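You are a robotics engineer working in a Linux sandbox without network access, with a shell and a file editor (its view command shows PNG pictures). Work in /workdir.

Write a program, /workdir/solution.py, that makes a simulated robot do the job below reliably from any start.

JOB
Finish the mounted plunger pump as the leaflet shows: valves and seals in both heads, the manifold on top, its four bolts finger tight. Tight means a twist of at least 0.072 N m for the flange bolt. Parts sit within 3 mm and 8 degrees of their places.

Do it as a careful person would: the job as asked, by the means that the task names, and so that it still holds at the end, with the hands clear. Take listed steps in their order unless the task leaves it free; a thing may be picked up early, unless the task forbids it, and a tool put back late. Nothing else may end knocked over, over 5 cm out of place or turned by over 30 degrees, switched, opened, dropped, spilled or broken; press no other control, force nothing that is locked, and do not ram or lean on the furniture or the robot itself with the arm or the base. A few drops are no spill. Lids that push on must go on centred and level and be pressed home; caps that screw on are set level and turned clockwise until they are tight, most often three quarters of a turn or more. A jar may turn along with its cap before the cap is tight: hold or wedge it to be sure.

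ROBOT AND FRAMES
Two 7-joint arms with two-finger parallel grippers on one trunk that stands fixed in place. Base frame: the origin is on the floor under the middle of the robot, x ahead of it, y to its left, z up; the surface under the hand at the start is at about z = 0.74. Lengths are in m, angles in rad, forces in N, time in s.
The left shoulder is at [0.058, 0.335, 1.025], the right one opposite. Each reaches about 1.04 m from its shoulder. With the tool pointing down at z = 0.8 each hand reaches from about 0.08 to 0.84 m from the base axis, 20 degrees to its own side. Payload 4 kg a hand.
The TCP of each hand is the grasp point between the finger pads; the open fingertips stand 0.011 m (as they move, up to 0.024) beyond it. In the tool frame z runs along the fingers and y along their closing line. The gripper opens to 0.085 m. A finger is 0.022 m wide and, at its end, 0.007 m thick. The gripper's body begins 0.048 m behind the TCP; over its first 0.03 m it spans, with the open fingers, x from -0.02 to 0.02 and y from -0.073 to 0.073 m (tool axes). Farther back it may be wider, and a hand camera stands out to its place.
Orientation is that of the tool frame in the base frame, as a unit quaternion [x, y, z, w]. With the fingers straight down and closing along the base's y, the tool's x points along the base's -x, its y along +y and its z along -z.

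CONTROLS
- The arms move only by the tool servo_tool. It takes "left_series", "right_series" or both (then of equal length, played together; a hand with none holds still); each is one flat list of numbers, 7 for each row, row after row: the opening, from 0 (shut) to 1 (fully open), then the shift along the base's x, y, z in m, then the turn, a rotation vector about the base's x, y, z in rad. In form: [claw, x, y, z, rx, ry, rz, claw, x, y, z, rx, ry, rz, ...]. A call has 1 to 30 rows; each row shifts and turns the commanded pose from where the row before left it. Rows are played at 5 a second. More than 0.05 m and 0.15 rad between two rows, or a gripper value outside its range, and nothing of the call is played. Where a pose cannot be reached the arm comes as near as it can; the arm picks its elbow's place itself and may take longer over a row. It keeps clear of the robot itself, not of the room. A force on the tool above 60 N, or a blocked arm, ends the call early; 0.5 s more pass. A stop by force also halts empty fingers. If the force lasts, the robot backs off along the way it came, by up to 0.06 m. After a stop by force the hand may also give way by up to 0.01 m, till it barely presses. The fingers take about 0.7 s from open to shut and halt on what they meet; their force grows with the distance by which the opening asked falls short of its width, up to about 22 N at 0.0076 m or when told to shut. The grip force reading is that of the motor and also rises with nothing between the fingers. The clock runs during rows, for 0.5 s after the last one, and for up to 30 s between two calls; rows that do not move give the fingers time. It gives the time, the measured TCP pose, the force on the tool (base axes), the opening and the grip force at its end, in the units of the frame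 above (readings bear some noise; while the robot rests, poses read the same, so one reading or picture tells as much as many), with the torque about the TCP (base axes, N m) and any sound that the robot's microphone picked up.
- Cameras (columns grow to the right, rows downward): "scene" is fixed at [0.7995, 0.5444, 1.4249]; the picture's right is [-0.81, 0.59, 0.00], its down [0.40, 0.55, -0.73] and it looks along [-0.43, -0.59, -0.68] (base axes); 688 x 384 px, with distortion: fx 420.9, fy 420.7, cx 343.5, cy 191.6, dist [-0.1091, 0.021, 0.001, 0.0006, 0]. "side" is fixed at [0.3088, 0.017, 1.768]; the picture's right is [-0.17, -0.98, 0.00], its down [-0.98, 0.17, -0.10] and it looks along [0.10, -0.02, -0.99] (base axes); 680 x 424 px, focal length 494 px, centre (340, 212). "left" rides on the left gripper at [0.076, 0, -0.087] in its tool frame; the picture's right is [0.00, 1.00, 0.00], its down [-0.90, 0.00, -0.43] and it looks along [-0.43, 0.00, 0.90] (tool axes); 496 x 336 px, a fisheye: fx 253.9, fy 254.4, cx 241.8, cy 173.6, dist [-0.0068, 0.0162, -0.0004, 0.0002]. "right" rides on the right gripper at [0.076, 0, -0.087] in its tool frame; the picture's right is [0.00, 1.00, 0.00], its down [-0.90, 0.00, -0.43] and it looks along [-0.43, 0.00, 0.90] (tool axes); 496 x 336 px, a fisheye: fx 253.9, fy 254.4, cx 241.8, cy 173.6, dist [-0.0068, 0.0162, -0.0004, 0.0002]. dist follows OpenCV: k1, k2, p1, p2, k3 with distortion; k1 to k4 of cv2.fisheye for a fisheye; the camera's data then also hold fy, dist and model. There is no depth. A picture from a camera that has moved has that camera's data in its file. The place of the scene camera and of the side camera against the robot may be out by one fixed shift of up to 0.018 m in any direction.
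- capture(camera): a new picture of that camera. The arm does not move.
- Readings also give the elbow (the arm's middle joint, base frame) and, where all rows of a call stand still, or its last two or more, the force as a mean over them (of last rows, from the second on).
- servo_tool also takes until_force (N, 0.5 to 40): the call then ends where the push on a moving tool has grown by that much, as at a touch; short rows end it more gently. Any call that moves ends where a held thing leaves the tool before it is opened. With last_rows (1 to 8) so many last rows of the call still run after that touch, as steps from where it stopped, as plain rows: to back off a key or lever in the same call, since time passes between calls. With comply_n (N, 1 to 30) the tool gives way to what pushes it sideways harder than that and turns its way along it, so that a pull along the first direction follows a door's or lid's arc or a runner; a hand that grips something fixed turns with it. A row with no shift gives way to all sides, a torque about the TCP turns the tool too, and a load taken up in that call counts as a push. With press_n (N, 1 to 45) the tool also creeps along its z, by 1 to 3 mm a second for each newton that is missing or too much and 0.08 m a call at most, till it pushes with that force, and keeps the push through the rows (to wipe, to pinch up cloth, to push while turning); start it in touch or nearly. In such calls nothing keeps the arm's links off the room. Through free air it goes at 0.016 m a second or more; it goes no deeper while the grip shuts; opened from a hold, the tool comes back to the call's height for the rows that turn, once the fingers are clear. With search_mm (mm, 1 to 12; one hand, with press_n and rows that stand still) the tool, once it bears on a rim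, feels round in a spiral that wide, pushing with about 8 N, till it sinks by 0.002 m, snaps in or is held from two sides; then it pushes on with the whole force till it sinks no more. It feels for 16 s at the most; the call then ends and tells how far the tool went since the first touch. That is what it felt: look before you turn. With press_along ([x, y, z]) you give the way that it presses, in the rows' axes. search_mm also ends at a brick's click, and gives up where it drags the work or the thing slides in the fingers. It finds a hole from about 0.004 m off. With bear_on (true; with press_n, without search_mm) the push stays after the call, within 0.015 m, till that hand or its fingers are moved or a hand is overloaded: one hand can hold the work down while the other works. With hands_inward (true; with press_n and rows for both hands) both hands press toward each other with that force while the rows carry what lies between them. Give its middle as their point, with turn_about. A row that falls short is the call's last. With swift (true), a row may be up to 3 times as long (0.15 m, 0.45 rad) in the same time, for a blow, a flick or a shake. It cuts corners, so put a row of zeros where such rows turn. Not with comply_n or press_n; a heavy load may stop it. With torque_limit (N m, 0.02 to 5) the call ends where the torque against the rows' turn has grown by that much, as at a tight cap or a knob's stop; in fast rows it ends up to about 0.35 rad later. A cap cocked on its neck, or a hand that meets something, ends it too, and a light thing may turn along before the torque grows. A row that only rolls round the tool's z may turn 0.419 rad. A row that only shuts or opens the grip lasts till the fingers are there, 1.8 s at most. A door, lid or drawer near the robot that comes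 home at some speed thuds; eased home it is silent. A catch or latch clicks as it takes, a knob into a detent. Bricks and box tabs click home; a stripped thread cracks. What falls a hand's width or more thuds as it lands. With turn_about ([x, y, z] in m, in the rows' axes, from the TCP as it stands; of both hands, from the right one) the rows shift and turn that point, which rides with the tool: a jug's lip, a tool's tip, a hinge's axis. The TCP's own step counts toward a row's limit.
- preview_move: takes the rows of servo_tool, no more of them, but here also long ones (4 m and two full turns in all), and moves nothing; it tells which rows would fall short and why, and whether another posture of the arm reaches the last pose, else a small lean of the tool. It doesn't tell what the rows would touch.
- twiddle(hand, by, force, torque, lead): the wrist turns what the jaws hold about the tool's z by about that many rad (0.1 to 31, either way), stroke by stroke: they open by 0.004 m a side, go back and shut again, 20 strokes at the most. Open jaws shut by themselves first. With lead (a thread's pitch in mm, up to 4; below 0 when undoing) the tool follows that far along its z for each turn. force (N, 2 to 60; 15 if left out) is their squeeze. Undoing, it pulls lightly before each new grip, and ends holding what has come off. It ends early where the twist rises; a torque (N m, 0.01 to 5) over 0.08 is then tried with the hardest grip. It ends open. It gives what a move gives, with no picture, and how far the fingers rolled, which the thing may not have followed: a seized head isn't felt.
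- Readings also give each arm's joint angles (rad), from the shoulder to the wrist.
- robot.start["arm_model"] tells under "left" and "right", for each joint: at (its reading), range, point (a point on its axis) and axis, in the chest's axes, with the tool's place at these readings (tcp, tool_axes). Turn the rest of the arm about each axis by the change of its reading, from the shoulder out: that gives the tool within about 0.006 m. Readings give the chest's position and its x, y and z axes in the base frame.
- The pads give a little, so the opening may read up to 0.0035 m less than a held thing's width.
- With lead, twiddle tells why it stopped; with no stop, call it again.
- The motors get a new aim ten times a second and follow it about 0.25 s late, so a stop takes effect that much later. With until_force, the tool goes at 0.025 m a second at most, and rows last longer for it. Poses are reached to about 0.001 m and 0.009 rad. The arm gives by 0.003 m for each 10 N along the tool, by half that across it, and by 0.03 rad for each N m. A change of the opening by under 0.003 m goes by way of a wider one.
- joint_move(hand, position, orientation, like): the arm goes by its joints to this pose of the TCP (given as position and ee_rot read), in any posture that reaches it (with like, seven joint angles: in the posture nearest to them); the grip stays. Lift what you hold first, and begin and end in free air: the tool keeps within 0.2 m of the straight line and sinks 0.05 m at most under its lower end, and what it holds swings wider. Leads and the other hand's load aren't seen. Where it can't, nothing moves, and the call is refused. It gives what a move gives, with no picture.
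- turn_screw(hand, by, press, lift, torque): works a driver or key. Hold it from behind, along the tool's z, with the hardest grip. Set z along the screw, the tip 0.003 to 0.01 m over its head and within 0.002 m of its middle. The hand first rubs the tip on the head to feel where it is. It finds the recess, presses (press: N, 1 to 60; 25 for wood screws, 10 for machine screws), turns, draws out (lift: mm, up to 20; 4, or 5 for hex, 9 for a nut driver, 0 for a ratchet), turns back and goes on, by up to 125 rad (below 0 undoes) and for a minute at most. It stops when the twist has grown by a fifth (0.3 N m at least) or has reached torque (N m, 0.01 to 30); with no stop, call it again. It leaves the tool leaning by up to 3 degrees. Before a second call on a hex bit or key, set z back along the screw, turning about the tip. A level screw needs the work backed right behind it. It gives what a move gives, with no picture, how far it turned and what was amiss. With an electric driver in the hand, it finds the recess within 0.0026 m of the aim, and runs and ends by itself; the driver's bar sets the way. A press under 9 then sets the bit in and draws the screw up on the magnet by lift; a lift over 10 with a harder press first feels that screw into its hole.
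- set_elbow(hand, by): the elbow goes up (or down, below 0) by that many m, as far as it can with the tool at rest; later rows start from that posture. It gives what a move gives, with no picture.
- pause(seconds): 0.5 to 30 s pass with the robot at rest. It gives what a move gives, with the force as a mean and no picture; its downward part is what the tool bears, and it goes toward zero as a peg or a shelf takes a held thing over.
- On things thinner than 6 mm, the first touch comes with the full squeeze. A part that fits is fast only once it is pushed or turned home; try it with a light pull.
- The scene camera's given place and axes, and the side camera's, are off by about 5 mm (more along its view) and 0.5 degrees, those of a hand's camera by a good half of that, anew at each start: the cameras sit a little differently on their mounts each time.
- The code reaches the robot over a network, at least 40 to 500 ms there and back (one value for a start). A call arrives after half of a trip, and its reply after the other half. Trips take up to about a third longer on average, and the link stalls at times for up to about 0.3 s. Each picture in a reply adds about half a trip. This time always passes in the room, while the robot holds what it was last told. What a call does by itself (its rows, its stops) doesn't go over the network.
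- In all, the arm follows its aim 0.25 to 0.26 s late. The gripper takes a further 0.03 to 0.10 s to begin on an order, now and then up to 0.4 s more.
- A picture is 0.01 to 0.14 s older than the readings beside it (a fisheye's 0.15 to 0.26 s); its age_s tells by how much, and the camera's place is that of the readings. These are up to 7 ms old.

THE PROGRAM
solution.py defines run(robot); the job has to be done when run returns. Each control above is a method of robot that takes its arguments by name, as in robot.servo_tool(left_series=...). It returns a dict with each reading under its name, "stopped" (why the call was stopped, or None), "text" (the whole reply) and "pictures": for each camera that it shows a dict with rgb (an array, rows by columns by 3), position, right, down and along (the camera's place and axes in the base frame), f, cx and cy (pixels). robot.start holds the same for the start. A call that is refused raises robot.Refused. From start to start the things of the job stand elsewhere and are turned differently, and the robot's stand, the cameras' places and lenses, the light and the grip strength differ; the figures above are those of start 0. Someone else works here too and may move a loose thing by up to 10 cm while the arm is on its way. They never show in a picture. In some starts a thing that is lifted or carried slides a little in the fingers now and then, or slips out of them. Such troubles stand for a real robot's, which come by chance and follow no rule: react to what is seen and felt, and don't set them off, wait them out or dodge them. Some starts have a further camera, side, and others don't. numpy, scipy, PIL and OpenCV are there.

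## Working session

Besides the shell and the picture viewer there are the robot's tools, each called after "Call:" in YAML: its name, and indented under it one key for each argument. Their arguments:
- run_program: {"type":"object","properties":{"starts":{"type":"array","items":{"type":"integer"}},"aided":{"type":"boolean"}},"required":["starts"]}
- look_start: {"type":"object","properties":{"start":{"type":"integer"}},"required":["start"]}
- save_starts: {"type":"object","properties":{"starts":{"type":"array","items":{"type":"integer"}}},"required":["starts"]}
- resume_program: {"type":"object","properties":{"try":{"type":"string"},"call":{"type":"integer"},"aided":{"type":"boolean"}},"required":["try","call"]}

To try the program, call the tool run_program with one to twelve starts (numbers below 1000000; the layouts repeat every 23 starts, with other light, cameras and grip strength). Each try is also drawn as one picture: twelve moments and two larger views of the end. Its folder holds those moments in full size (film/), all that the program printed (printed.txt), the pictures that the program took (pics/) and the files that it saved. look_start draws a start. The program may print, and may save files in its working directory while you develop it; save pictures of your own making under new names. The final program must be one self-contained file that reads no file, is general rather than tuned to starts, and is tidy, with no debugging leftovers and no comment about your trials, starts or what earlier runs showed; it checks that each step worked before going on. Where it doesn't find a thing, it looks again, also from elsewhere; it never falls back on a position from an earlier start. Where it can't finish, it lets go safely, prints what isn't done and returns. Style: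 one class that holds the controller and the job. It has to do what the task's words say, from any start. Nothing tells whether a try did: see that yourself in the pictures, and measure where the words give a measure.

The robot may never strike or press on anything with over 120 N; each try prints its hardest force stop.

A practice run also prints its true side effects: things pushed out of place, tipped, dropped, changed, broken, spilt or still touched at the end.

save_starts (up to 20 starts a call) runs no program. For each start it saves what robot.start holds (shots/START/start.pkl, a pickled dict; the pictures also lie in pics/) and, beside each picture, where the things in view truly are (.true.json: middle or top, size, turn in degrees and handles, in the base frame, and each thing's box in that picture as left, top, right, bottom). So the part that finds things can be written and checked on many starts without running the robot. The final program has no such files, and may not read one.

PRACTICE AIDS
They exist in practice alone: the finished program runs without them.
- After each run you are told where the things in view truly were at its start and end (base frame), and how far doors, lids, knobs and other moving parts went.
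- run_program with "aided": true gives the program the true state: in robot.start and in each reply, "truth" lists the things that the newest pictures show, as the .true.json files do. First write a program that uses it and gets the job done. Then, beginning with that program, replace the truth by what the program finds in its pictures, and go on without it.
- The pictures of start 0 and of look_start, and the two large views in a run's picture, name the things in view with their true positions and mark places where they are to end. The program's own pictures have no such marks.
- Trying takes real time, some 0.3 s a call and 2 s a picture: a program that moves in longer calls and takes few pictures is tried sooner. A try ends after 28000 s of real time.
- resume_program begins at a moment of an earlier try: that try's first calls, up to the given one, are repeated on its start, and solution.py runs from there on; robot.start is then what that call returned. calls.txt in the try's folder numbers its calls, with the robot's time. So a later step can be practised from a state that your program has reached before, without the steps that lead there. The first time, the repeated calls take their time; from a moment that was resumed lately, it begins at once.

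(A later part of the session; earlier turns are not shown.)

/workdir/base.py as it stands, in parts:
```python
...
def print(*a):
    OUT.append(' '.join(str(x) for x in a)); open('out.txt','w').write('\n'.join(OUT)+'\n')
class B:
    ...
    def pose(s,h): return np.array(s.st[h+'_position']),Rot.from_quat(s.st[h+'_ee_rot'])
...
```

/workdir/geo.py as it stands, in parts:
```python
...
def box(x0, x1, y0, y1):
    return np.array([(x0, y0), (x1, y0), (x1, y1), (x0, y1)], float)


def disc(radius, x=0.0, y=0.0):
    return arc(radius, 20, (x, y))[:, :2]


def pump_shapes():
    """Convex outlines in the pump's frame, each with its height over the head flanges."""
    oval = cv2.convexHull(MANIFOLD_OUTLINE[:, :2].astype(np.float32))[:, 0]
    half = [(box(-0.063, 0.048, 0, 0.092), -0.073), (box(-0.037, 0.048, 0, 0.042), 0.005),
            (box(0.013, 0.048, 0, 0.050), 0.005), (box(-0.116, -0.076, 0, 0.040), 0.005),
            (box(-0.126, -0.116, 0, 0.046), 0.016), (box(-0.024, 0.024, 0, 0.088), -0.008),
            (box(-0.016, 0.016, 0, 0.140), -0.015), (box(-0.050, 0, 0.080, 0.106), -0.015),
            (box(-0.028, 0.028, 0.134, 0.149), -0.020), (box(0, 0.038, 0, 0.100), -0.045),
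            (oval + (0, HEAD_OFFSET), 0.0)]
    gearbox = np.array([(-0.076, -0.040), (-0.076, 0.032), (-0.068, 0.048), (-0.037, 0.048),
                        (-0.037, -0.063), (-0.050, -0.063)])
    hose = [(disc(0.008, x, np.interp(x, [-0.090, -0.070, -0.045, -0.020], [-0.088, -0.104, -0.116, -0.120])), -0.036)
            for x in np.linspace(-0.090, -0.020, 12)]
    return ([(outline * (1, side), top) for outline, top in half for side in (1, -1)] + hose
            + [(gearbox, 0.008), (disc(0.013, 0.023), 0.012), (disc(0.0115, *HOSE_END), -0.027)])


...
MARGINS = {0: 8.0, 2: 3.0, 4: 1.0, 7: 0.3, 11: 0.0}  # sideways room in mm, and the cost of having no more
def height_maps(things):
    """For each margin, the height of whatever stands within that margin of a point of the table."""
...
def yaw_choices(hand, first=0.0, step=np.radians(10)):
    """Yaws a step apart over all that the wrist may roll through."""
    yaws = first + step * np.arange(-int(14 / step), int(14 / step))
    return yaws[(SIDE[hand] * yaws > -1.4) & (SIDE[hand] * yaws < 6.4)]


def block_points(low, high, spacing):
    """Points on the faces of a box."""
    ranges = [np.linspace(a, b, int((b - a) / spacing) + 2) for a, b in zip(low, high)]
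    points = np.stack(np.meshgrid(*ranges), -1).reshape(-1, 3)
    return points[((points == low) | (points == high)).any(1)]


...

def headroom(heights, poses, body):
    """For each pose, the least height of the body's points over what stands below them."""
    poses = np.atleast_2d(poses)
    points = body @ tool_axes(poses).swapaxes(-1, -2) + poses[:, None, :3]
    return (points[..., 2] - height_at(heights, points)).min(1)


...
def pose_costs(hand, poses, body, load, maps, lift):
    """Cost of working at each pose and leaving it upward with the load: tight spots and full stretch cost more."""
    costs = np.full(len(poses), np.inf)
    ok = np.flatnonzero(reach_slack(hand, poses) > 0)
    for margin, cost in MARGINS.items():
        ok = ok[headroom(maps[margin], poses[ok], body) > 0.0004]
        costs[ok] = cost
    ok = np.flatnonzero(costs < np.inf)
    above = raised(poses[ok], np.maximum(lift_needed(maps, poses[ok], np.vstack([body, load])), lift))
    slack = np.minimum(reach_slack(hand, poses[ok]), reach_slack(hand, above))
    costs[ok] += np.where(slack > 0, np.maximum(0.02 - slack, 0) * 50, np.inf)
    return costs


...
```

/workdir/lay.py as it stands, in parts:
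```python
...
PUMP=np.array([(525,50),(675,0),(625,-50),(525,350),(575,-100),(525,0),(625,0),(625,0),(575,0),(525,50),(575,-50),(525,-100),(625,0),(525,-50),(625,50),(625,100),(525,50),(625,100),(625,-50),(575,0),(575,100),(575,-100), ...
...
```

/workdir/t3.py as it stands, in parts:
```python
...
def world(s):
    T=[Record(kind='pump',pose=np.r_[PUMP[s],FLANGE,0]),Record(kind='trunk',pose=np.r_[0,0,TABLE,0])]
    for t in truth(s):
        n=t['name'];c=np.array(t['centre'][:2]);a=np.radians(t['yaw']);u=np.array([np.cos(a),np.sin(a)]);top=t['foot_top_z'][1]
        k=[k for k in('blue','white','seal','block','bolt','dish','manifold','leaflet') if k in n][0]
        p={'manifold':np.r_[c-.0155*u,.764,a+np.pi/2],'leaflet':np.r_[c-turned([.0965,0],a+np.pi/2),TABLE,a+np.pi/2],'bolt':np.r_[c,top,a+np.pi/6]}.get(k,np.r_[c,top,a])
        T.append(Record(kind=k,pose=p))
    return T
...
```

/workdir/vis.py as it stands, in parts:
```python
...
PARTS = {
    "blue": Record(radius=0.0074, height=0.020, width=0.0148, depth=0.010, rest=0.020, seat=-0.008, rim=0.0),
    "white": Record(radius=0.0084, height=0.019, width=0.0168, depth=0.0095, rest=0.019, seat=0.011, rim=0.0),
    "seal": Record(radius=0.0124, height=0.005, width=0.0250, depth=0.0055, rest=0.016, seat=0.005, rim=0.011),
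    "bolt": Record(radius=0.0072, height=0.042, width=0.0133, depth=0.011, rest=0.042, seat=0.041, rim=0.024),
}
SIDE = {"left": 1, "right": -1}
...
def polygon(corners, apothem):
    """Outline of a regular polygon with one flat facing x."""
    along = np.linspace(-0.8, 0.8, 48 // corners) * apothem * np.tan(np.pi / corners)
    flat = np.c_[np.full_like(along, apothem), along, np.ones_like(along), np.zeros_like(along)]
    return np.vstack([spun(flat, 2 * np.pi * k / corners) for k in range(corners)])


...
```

View /tmp/a.png

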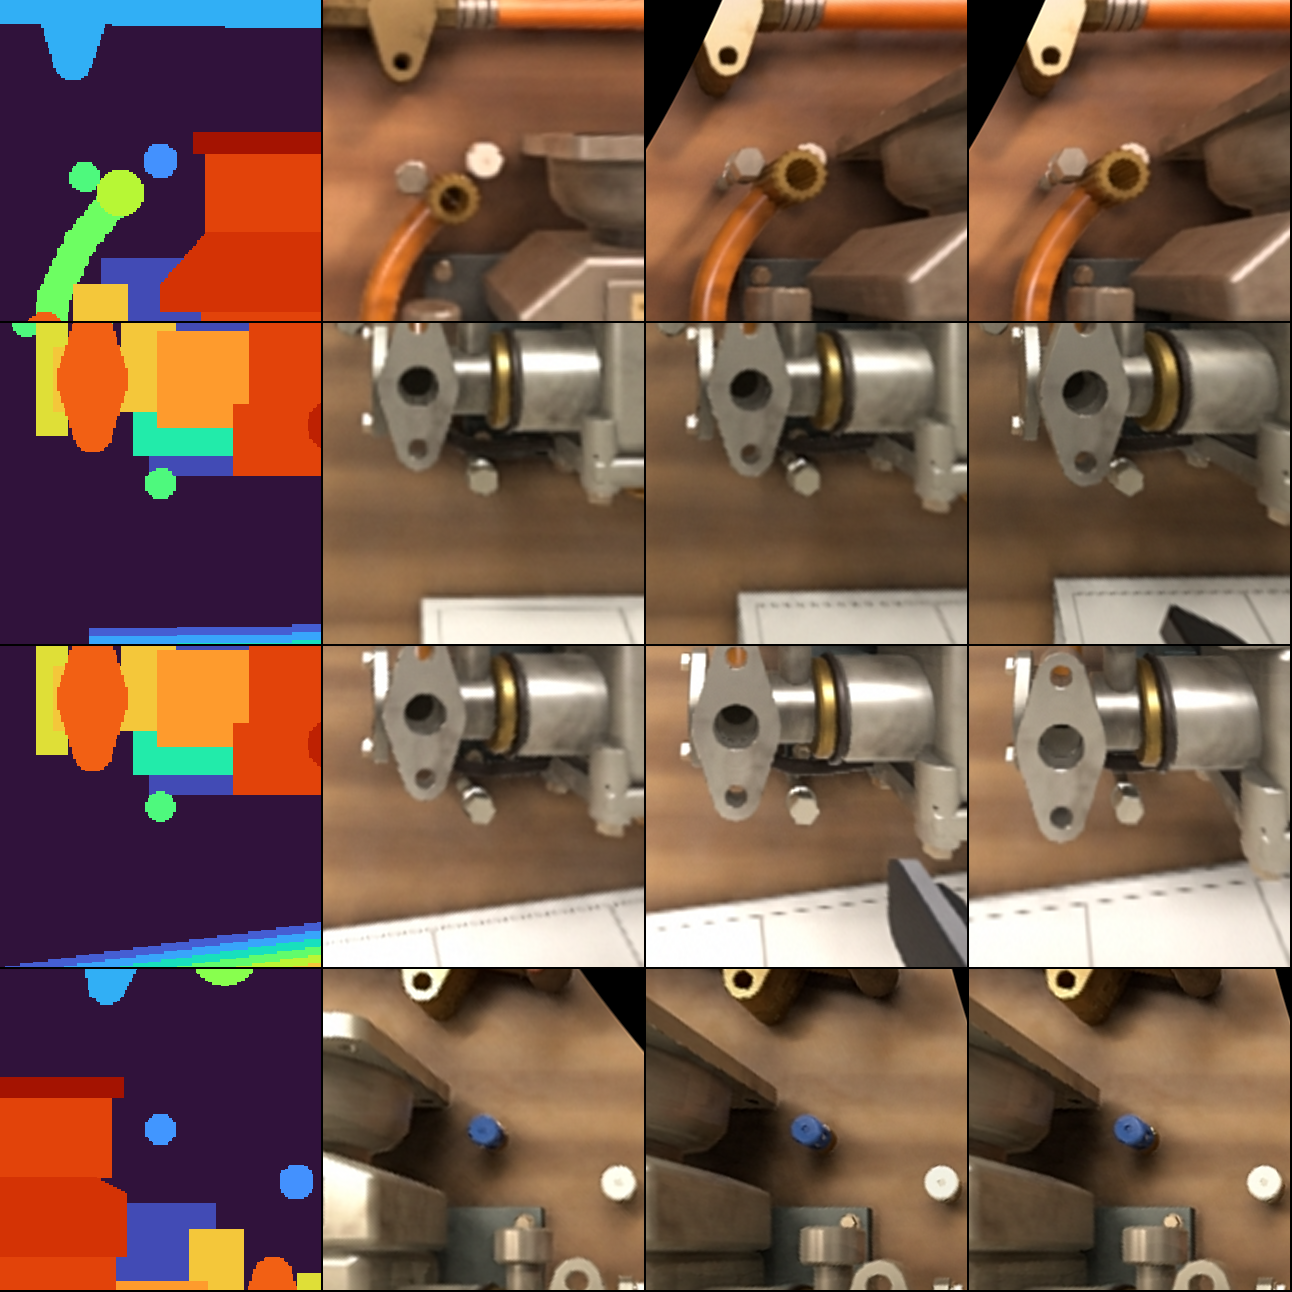

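```bash
cd /workdir && python3 - <<'E'
s=open('geo.py').read()
a=s.index('def block_points');b=s.index('def headroom')
s=s[:a]+'''def rim_points(corners, spacing):
    """Points along the edges of a polygon."""
    return np.vstack([np.linspace(a, b, int(np.linalg.norm(b - a) / spacing) + 2)[1:]
                      for a, b in zip(corners, np.roll(corners, 1, 0))])


def slab_points(profile, x0, x1, spacing):
    """Points on the rim of a slab that has the profile (y, z) from x0 to x1."""
    rim = rim_points(np.array(profile, float), spacing)
    return np.vstack([np.c_[np.full(len(rim), x), rim] for x in np.linspace(x0, x1, int((x1 - x0) / spacing) + 2)])


def gripper_points(opening):
    """Points on the gripper, its camera and the wrist, in tool axes from the point between the fingertips."""
    h = opening / 2
    finger = np.vstack([
        slab_points([(h, 0), (h + 0.0075, 0), (h + 0.008, -0.016), (h + 0.015, -0.022), (h + 0.022, -0.04),
                     (h, -0.04)], -0.011, 0.011, 0.007),
        slab_points([(h + 0.001, -0.039), (h + 0.014, -0.039), (0.022, -0.1), (0.007, -0.1)], -0.0198, 0.0198, 0.012),
        slab_points([(h + 0.014, -0.042), (h + 0.031, -0.044), (0.067, -0.085), (0.067, -0.105), (0.03, -0.105)],
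                    -0.014, 0.014, 0.01)])
    wrist = [np.c_[disc(radius), np.full(20, z)] for z, radius in
             [(-0.102, 0.0375), (-0.13, 0.0375), *((z, 0.05) for z in np.arange(-0.16, -0.34, -0.03))]]
    return np.vstack([finger, finger * (1, -1, 1), *wrist,
                      slab_points(box(-0.03, 0.03, -0.102, -0.072), -0.02, 0.02, 0.015),
                      slab_points(box(-0.022, 0.022, -0.159, -0.094), 0.04, 0.115, 0.02)])


'''+s[b:]
s=s.replace("(box(-0.116, -0.076, 0, 0.040), 0.005),","(box(-0.116, -0.076, 0, 0.030), 0.005),\n            (box(-0.116, -0.076, 0, 0.038), -0.012),")
s=s.replace("(box(-0.126, -0.116, 0, 0.046), 0.016), (box(-0.024, 0.024, 0, 0.088), -0.008),","(box(-0.126, -0.116, 0, 0.045), 0.016), (box(-0.017, 0.017, 0, 0.088), -0.007),\n            (box(-0.024, 0.024, 0, 0.088), -0.014),")
s=s.replace("(box(0, 0.038, 0, 0.100), -0.045)","(box(0, 0.036, 0, 0.100), -0.05)")
s=s.replace('''    for margin, cost in MARGINS.items():
''','''    ok = ok[headroom(maps[0], poses[ok], body[::9]) > 0.0004]
    for margin, cost in MARGINS.items():
''')
open('geo.py','w').write(s)
E
cat > t4.py <<'E'
exec(open('t3.py').read().split("if __name__")[0])
import itertools
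for s,c in((1,(.563,-.063)),(1,(.571,-.101)),(8,(.627,-.087)),(17,(.679,.013)),(2,(.505,.015)),(2,(.63,.11)),(4,(.436,-.125)),(6,(.49,-.035)),(3,(.465,.21)),(13,(.426,-.161))):
    T=world(s);t=min([t for t in T if t.kind in PARTS],key=lambda t:np.linalg.norm(t.pose[:2]-c));print(s,t.kind,(t.pose[:2]-PUMP[s]).round(3),end=' ')
    maps=height_maps([o for o in T if o is not t and not(t.kind=='bolt' and o.kind in('blue','white','manifold'))]);P=PARTS[t.kind];R=[]
    for h,gap,off,dep in itertools.product(SIDE,(.004,),(0,.006,-.006),(P.depth,.006)):
        y,tl=[a.ravel() for a in np.meshgrid(yaw_choices(h,0,np.radians(5)),np.radians(np.arange(-45,46,7.5)))];ps=np.c_[np.tile(t.pose[:3]-[0,0,dep],(len(y),1)),y,tl]
        ps[:,0]+=off*np.cos(y);ps[:,1]+=off*np.sin(y)
        c=pose_costs(h,ps,gripper_points(P.width+2*gap),np.array([[0,0,P.height]]),maps,.03);k=c+5*abs(tl)+abs(off)*150+(dep<.007)
        i=k.argmin();R.append((k[i].round(1),c[i].round(1),h[0],off,dep,*np.degrees(ps[i,3:]).round()))
    print(*[tuple(x if isinstance(x,str) else float(x) for x in r) for r in sorted(R)[:2]])
E
time python3 t4.py
```

```text
1 white [-0.112 -0.063] (inf, inf, 'l', -0.006, 0.006, -80.0, -45.0) (inf, inf, 'l', -0.006, 0.0095, -80.0, -45.0)
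1 bolt [-0.104 -0.101] (3.9, 3.0, 'l', -0.006, 0.011, 50.0, 0.0) (3.9, 3.0, 'l', 0.006, 0.011, 230.0, 0.0)
8 bolt [ 0.052 -0.087] (2.6, 1.0, 'r', 0.006, 0.011, -10.0, -7.0) (2.8, 1.5, 'r', 0.0, 0.011, -10.0, -15.0)
17 bolt [ 0.054 -0.087] (9.6, 8.6, 'l', 0.0, 0.006, 90.0, 0.0) (9.7, 8.0, 'r', 0.0, 0.006, -110.0, -7.0)
2 blue [-0.1    0.065] (2.3, 1.0, 'l', 0.0, 0.01, 105.0, -15.0) (2.3, 1.0, 'r', 0.0, 0.01, -255.0, -15.0)
2 blue [0.003 0.162] (2.5, 0.3, 'l', -0.006, 0.01, 270.0, 15.0) (2.5, 0.3, 'l', 0.006, 0.01, 90.0, -15.0)
4 bolt [-0.137 -0.025] (3.2, 1.0, 'l', -0.006, 0.011, -5.0, 15.0) (3.2, 1.0, 'l', 0.006, 0.011, 175.0, -15.0)
6 bolt [-0.137 -0.033] (3.2, 1.0, 'l', -0.006, 0.011, -5.0, 15.0) (3.2, 1.0, 'l', 0.006, 0.011, 175.0, -15.0)
3 bolt [-0.058 -0.135] (1.9, 1.0, 'l', -0.006, 0.011, 50.0, 0.0) (1.9, 1.0, 'l', 0.006, 0.011, 230.0, 0.0)
13 bolt [-0.099 -0.111] (1.2, 0.3, 'l', -0.006, 0.011, 55.0, 0.0) (1.2, 0.3, 'l', 0.006, 0.011, 235.0, 0.0)
real	0m3.141s
user	0m3.166s
sys	0m0.171s
```

```bash
cd /workdir; ls -la; ls runs | head -80; wc -l *.py
```

```text
total 172
drwxr-xr-x  6 agent agent  4096 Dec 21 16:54 .
drwxr-xr-x 22 root  root   4096 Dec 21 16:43 ..
-rw-r--r--  1 agent agent  3104 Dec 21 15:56 base.py
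-rw-r--r--  1 agent agent  3494 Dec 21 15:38 cal.py
-rw-r--r--  1 agent agent   357 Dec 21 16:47 cal004.pkl
-rw-r--r--  1 agent agent  1513 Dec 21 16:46 cal007.pkl
-rw-r--r--  1 agent agent  4036 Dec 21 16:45 dev.py
-rw-r--r--  1 agent agent   573 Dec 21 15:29 dump.py
-rw-r--r--  1 agent agent 31759 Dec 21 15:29 dump.txt
-rw-r--r--  1 agent agent  1821 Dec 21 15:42 fit2.py
-rw-r--r--  1 agent agent 11846 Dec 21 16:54 geo.py
-rw-r--r--  1 agent agent  1781 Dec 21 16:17 hook.py
-rw-r--r--  1 agent agent  1864 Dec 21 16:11 lay.py
-rw-r--r--  1 agent agent   466 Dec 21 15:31 mk.py
-rw-r--r--  1 agent agent   575 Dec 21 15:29 mont.py
drwxr-xr-x  2 agent agent  4096 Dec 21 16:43 pics
-rw-r--r--  1 agent agent   998 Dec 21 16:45 pm.py
-rw-r--r--  1 agent agent  1038 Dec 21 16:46 pm2.py
-rw-r--r--  1 agent agent  1939 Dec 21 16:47 pm3.py
drwxr-xr-x 28 agent agent  4096 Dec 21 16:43 runs
drwxr-xr-x 25 agent agent  4096 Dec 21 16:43 shots
-rw-r--r--  1 agent agent  4583 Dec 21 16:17 solution.py
-rw-r--r--  1 agent agent   700 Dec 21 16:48 sp.py
drwxr-xr-x  3 agent agent  4096 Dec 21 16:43 start0
-rw-r--r--  1 agent agent  2802 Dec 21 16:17 t.py
-rw-r--r--  1 agent agent   723 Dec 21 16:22 t1.py
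-rw-r--r--  1 agent agent  1610 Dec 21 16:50 t2.py
-rw-r--r--  1 agent agent  1985 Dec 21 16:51 t3.py
-rw-r--r--  1 agent agent  1171 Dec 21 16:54 t4.py
-rw-r--r--  1 agent agent 14006 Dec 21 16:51 vis.py
003_start0
004_start0
005_start0
006_start0
007_start1
007_start14
007_start17
007_start2
007_start3
007_start8
008_start0
008_start23
008_start46
008_start69
009_start100
009_start101
009_start102
009_start103
009_start104
009_start105
009_start106
009_start107
009_start108
009_start109
009_start110
009_start111
   55 base.py
   60 cal.py
   75 dev.py
   11 dump.py
   31 fit2.py
  221 geo.py
   38 hook.py
   29 lay.py
   10 mk.py
   14 mont.py
   15 pm.py
   20 pm2.py
   30 pm3.py
   84 solution.py
   14 sp.py
   46 t.py
    8 t1.py
   20 t2.py
   32 t3.py
   11 t4.py
  287 vis.py
 1111 total
```

```bash
cd /workdir; cat vis.py
```

```text
from types import SimpleNamespace as Record

import cv2
import numpy as np
from scipy.ndimage import map_coordinates
from scipy.spatial.transform import Rotation

TABLE = 0.740
FLANGE = TABLE + 0.081
HEAD_OFFSET = 0.121
HOLE_OFFSET = 0.0271
HOSE_END = (-0.096, -0.083)
KNOB = -0.176
MANIFOLD_THICKNESS = 0.024

# radius and height; the width that the jaws read; how far below the top the fingertips grip; the height of the top
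# where the part waits (over the table) and where it belongs (over the head flanges); the height of the rim it enters
PARTS = {
    "blue": Record(radius=0.0074, height=0.020, width=0.0148, depth=0.010, rest=0.020, seat=-0.008, rim=0.0),
    "white": Record(radius=0.0084, height=0.019, width=0.0168, depth=0.0095, rest=0.019, seat=0.011, rim=0.0),
    "seal": Record(radius=0.0124, height=0.005, width=0.0250, depth=0.0055, rest=0.016, seat=0.005, rim=0.011),
    "bolt": Record(radius=0.0072, height=0.042, width=0.0133, depth=0.011, rest=0.042, seat=0.041, rim=0.024),
}

SIDE = {"left": 1, "right": -1}
SHOULDER = {hand: np.array([0.06, 0.33 * side, 1.025]) for hand, side in SIDE.items()}
TIP = 0.024
CAMERA = np.array([0.076, 0.0, -0.087 - TIP])
STROKE = 0.085


def turned(points, yaw):
    """Points (or directions) turned about the vertical; only x and y change."""
    points = np.array(points, float)
    c, s = np.cos(yaw), np.sin(yaw)
    points[..., :2] = points[..., :2] @ np.array([[c, s], [-s, c]])
    return points


def make_view(picture, hand):
    u, _, vt = np.linalg.svd(np.array([picture[k] for k in ("right", "down", "along")]).T)
    rgb = picture["rgb"].astype(np.float32)
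    rows, cols = np.indices(rgb.shape[:2])
    clear = (rows < 190) | (np.abs(cols - picture["cx"]) > 110 + 1.3 * (rows - 190))
    clear &= np.hypot(rows - picture["cy"], cols - picture["cx"]) < 270
    red, green, blue = np.moveaxis(rgb + 4, -1, 0)
    wooden = clear & (red > 1.15 * green) & (red < 1.8 * green) & (green > 1.2 * blue) & (green > 40)
    wood = np.median(rgb[wooden], 0) if wooden.sum() > 500 else (150, 110, 75)
    return Record(
        hand=hand, tone=np.log((rgb + 4) / np.add(wood, 4)).astype(np.float32), rgb=rgb, soft=cv2.GaussianBlur(16 * np.sqrt(rgb + 4), (0, 0), 0.7),
        clear=clear.astype(np.float32), eye=np.array(picture["position"], float), axes=u @ vt,
        focal=np.array([picture["f"], picture["fy"]]),
        centre=np.array([picture["cx"], picture["cy"]]), dist=np.array(picture["dist"], float))


def remounted(view, mount):
    """The view with its camera shifted and turned, in its own axes, by the six numbers of mount."""
    moved = Record(**vars(view))
    moved.eye = view.eye + view.axes @ mount[:3]
    moved.axes = view.axes @ Rotation.from_rotvec(mount[3:]).as_matrix()
    return moved


def project(view, points):
    local = (points - view.eye) @ view.axes
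    radius = np.hypot(local[..., 0], local[..., 1]) + 1e-12
    angle = np.arctan2(radius, local[..., 2])
    bent = angle * np.polyval([*view.dist[::-1], 1.0], angle * angle)
    return local[..., :2] * (bent / radius)[..., None] * view.focal + view.centre


def grid(centre, half, step):
    """Points of a level plane through centre: rows run along x, columns along y."""
    half = np.broadcast_to(half, 2)
    x, y = (centre[i] + step * np.arange(-round(half[i] / step), round(half[i] / step) + 1) for i in (0, 1))
    return np.stack(np.broadcast_arrays(x[:, None], y[None], centre[2]), -1)


def plane_pixels(view, plane):
    """Pixels of a grid's points, interpolated between every fourth of them."""
    rows, cols = plane.shape[:2]
    corner, step = plane[0, 0], plane[1, 0, 0] - plane[0, 0, 0]
    x, y = (corner[i] + step * (4 * np.arange(-1, n // 4 + 2) + 1.5) for i, n in enumerate((rows, cols)))
    coarse = project(view, np.stack(np.broadcast_arrays(x[:, None], y[None], corner[2]), -1))
    return cv2.resize(coarse.astype(np.float32), None, fx=4, fy=4)[4:rows + 4, 4:cols + 4]


def sample(image, pixels):
    return cv2.remap(image, pixels.astype(np.float32), None, cv2.INTER_CUBIC)


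def sight(view, plane, pixels):
    """How well the view shows each point of a plane: 0 where it does not, more when near and from above."""
    height = view.eye[2] - plane[0, 0, 2]
    squared = (plane[:, :1, 0] - view.eye[0]) ** 2 + (plane[:1, :, 1] - view.eye[1]) ** 2 + height ** 2
    squared = squared.astype(np.float32)
    return (sample(view.clear, pixels) > 0.9) * (float(height) ** 2 / squared) ** 2 / np.sqrt(squared)


def edge_field(view, plane):
    """Edge directions on a plane as complex numbers of doubled angle, and how well the view shows each point."""
    pixels = plane_pixels(view, plane)
    image = sample(view.soft, pixels)
    scale = view.focal[0] * (plane[1, 0, 0] - plane[0, 0, 0]) / (view.eye[2] - plane[0, 0, 2])
    dx = cv2.Sobel(image, cv2.CV_32F, 0, 1, scale=1 / 8)
    dy = cv2.Sobel(image, cv2.CV_32F, 1, 0, scale=1 / 8)
    xx, yy, xy = (cv2.transform(a * b, np.ones((1, 3))) for a, b in ((dx, dx), (dy, dy), (dx, dy)))
    return (xx - yy + 2j * xy) / (xx + yy + float(6 * scale) ** 2), sight(view, plane, pixels)


def match(field, outline, step):
    """How well the edges around each point of the field follow the outline: 1 at best, 0 by chance."""
    reach = int(np.abs(outline[:, :2]).max() / step) + 2
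    kernel = np.zeros((2 * reach + 1, 2 * reach + 1), np.complex64)
    index = np.rint(outline[:, :2] / step).astype(int) + reach
    np.add.at(kernel, (index[:, 0], index[:, 1]), (outline[:, 2] + 1j * outline[:, 3]) ** 2 / len(outline))
    return sum(cv2.filter2D(np.ascontiguousarray(part(field)), -1, np.ascontiguousarray(part(kernel)),
                            borderType=cv2.BORDER_CONSTANT) for part in (np.real, np.imag))


def arc(radius, count, centre=(0, 0), start=0.0, end=2 * np.pi):
    """Outline of an arc. An outline has a row x, y, normal x, normal y for each point."""
    angle = start + (np.arange(count) + 0.5) / count * (end - start)
    normal = np.c_[np.cos(angle), np.sin(angle)]
    return np.c_[np.array(centre) + radius * normal, normal]


def oval_flange(waist, end, hole):
    """Outline of a two-bolt flange whose holes lie along x."""
    slant = np.arccos((waist - end) / HOLE_OFFSET)
    normal = np.array([np.cos(slant), np.sin(slant)])
    side = np.linspace(waist * normal, end * normal + (HOLE_OFFSET, 0), 14)
    quarter = np.vstack([arc(hole, 10, (HOLE_OFFSET, 0), 0, np.pi), arc(end, 7, (HOLE_OFFSET, 0), 0, slant),
                         arc(waist, 3, (0, 0), slant, np.pi / 2), np.c_[side, np.tile(normal, (14, 1))]])
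    return np.vstack([quarter * (a, b, a, b) for a in (1, -1) for b in (1, -1)])


def both_ends(outline):
    return np.vstack([outline + (0, side * HEAD_OFFSET, 0, 0) for side in (1, -1)])


def polygon(corners, apothem):
    """Outline of a regular polygon with one flat facing x."""
    along = np.linspace(-0.8, 0.8, 48 // corners) * apothem * np.tan(np.pi / corners)
    flat = np.c_[np.full_like(along, apothem), along, np.ones_like(along), np.zeros_like(along)]
    return np.vstack([spun(flat, 2 * np.pi * k / corners) for k in range(corners)])


def spun(outline, yaw):
    return np.c_[turned(outline[:, :2], yaw), turned(outline[:, 2:], yaw)]


MANIFOLD_OUTLINE = oval_flange(0.0174, 0.0092, 0.00435)
HEAD_OUTLINE = np.vstack([MANIFOLD_OUTLINE, arc(0.0088, 40)])


def mean_edge_field(views, plane):
    fields, weights = zip(*(edge_field(view, plane) for view in views))
    return sum(f * w for f, w in zip(fields, weights)) / (sum(weights) + 0.7)


def placed(outline, pose):
    """Points and normals of an outline laid level at pose (x, y, z, yaw)."""
    flat = np.zeros((len(outline), 1))
    return turned(np.c_[outline[:, :2], flat], pose[3]) + pose[:3], turned(np.c_[outline[:, 2:], flat], pose[3])


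def find_flange_pair(views, outline, centre, half):
    """Best pose of two flanges a head's distance apart on the plane through centre, and its score."""
    step = 0.0015
    plane = grid(centre, half, step)
    field = mean_edge_field(views, plane)
    rim = int(HEAD_OFFSET / step) + 1
    rows, cols = field.shape
    best = (None, -1.0)
    for coarse in np.radians(np.arange(-90, 90, 5)):
        single = match(field, spun(outline, coarse), step)
        single = np.pad(cv2.dilate(single, np.ones((3, 3))), rim)
        for yaw in coarse + np.radians(np.arange(-3, 3.1, 1)):
            shift = np.rint(turned([0, HEAD_OFFSET / step], yaw)).astype(int)
            a, b = (single[i:i + rows, j:j + cols] for i, j in (rim + shift, rim - shift))
            _, score, _, (col, row) = cv2.minMaxLoc(a + b + np.minimum(a, b))
            if score / 3 > best[1]:
                best = (np.r_[plane[row, col], yaw], score / 3)
    return best


def find_edges(view, points, normals, reach):
    """The colour edge nearest to each point along its normal: its pixel, the normal in the picture, its weight."""
    pixels = project(view, points)
    tangent = project(view, points + 1e-4 * turned(normals, np.pi / 2)) - pixels
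    across = np.c_[tangent[:, 1], -tangent[:, 0]] / np.linalg.norm(tangent, axis=1)[:, None]
    steps = np.arange(-reach - 1, reach + 1.01, 0.25)
    lines = pixels[:, None] + steps[:, None] * across[:, None]
    colours = np.stack([map_coordinates(view.soft[..., c], [lines[..., 1], lines[..., 0]], order=1)
                        for c in range(3)], -1)
    slope = np.linalg.norm(colours[:, 4:] - colours[:, :-4], axis=-1)
    before, here, after = slope[:, :-2], slope[:, 1:-1], slope[:, 2:]
    steps = steps[3:-3]
    merit = ((here >= after) & (here > before)) * np.sqrt(here) * np.exp(-0.5 * (steps / reach) ** 2)
    pick = np.arange(len(points)), merit.argmax(1)
    a, b, c = before[pick], here[pick], after[pick]
    offset = steps[pick[1]] + 0.25 * np.clip(0.5 * (a - c) / (a - 2 * b + c - 1e-9), -1, 1)
    visible = sample(view.clear, pixels[None])[0] > 0.9
    return pixels + offset[:, None] * across, across, visible * (merit.max(1) > 0) * b / (b + 8)


def fit_edges(scene, guess, spread, reaches):
    """Adjust the numbers of guess till the outlines follow the edges in the pictures.

    scene(numbers) gives (view, points, normals) for each picture; spread tells how far each number may be off.
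    Returns the numbers and, for each picture, which outline points have found their edge.
    """
    guess, spread = np.array(guess, float), np.array(spread, float)
    change = np.zeros(len(guess))

    def misses(trial, edges):
        return [((project(view, points) - pixels) * across).sum(1)
                for (view, points, _), (pixels, across, _) in zip(scene(guess + trial * spread), edges)]

    def residuals(trial, edges):
        return np.concatenate([miss * edge[2] for miss, edge in zip(misses(trial, edges), edges)])

    for reach in reaches:
        edges = [find_edges(*item, reach) for item in scene(guess + change * spread)]
        for _ in range(3):
            miss = residuals(change, edges)
            jacobian = np.stack([(residuals(change + 1e-3 * unit, edges) - miss) / 1e-3
                                 for unit in np.eye(len(guess))], 1)
            weighted = jacobian.T / (1 + (5 * miss / reach) ** 2)
            change -= np.linalg.solve(weighted @ jacobian + np.eye(len(guess)), weighted @ miss + change)
    found = [(np.abs(miss) < 0.8) & (edge[2] > 0.25) for miss, edge in zip(misses(change, edges), edges)]
    return guess + change * spread, found


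def calibrate(views, pump, mounts, reaches):
    """Fit the pump's pose and both cameras' mounts together to the edges of the two head flanges."""
    outline = both_ends(HEAD_OUTLINE)

    def scene(numbers):
        points, normals = placed(outline, np.r_[numbers[:2], FLANGE, numbers[2]])
        mount = {"left": numbers[3:9], "right": numbers[9:]}
        return [(remounted(view, mount[view.hand]), points, normals) for view in views]

    guess = np.r_[pump[[0, 1, 3]], mounts["left"], mounts["right"]]
    numbers, found = fit_edges(scene, guess, [0.01, 0.01, 0.03] + 2 * ([0.003] * 3 + [0.005] * 3), reaches)
    return np.r_[numbers[:2], FLANGE, numbers[2]], {"left": numbers[3:9], "right": numbers[9:]}, found


def mean_tone(views, plane):
    """The colour of a plane's points against that of the wood (logarithms of red, green and blue)."""
    total, weights = 0.0, 1e-3
    for view in views:
        pixels = plane_pixels(view, plane)
        weight = sight(view, plane, pixels)[..., None]
        total, weights = total + weight * sample(view.tone, pixels), weights + weight
    return total / weights


def find_outline(views, outline, centre, half, yaws):
    """Best pose of an outline on the plane through centre, and its score."""
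    step = 0.0015
    plane = grid(centre, half, step)
    field = mean_edge_field(views, plane)
    peaks = [cv2.minMaxLoc(match(field, spun(outline, yaw), step)) for yaw in yaws]
    best = np.argmax([peak[1] for peak in peaks])
    col, row = peaks[best][3]
    return np.r_[plane[row, col], yaws[best]], peaks[best][1]


def find_leaflet(views, centre, half):
    """Pose of the leaflet's front edge, where paper begins behind wood, and its score."""
    step = 0.004
    plane = grid(centre, half, step)
    tone = mean_tone(views, plane)
    paper = np.clip(np.minimum(tone[..., 2] - 0.3, 2 * (tone[..., 2] - tone[..., 0] - 0.15)) / 0.3, 0, 1)
    best = (None, -1.0)
    for yaw in np.radians(np.arange(-60, 61, 1.5)):
        x, y, _ = np.moveaxis(turned(grid((0, 0, 0), 0.27, step), -yaw), -1, 0)
        inside = np.abs(y) < 0.21
        behind, before = inside & (x > 0) & (x < 0.016), inside & (x < 0) & (x > -0.016)
        beside = ~inside & (np.abs(y) < 0.26) & (x > 0) & (x < 0.016)
        kernel = behind / behind.sum() - before / before.sum() - 0.5 * beside / beside.sum()
        _, score, _, (col, row) = cv2.minMaxLoc(cv2.filter2D(paper, -1, kernel, borderType=cv2.BORDER_CONSTANT))
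        if score > best[1]:
            best = (np.r_[plane[row, col], yaw], score)
    return best
```

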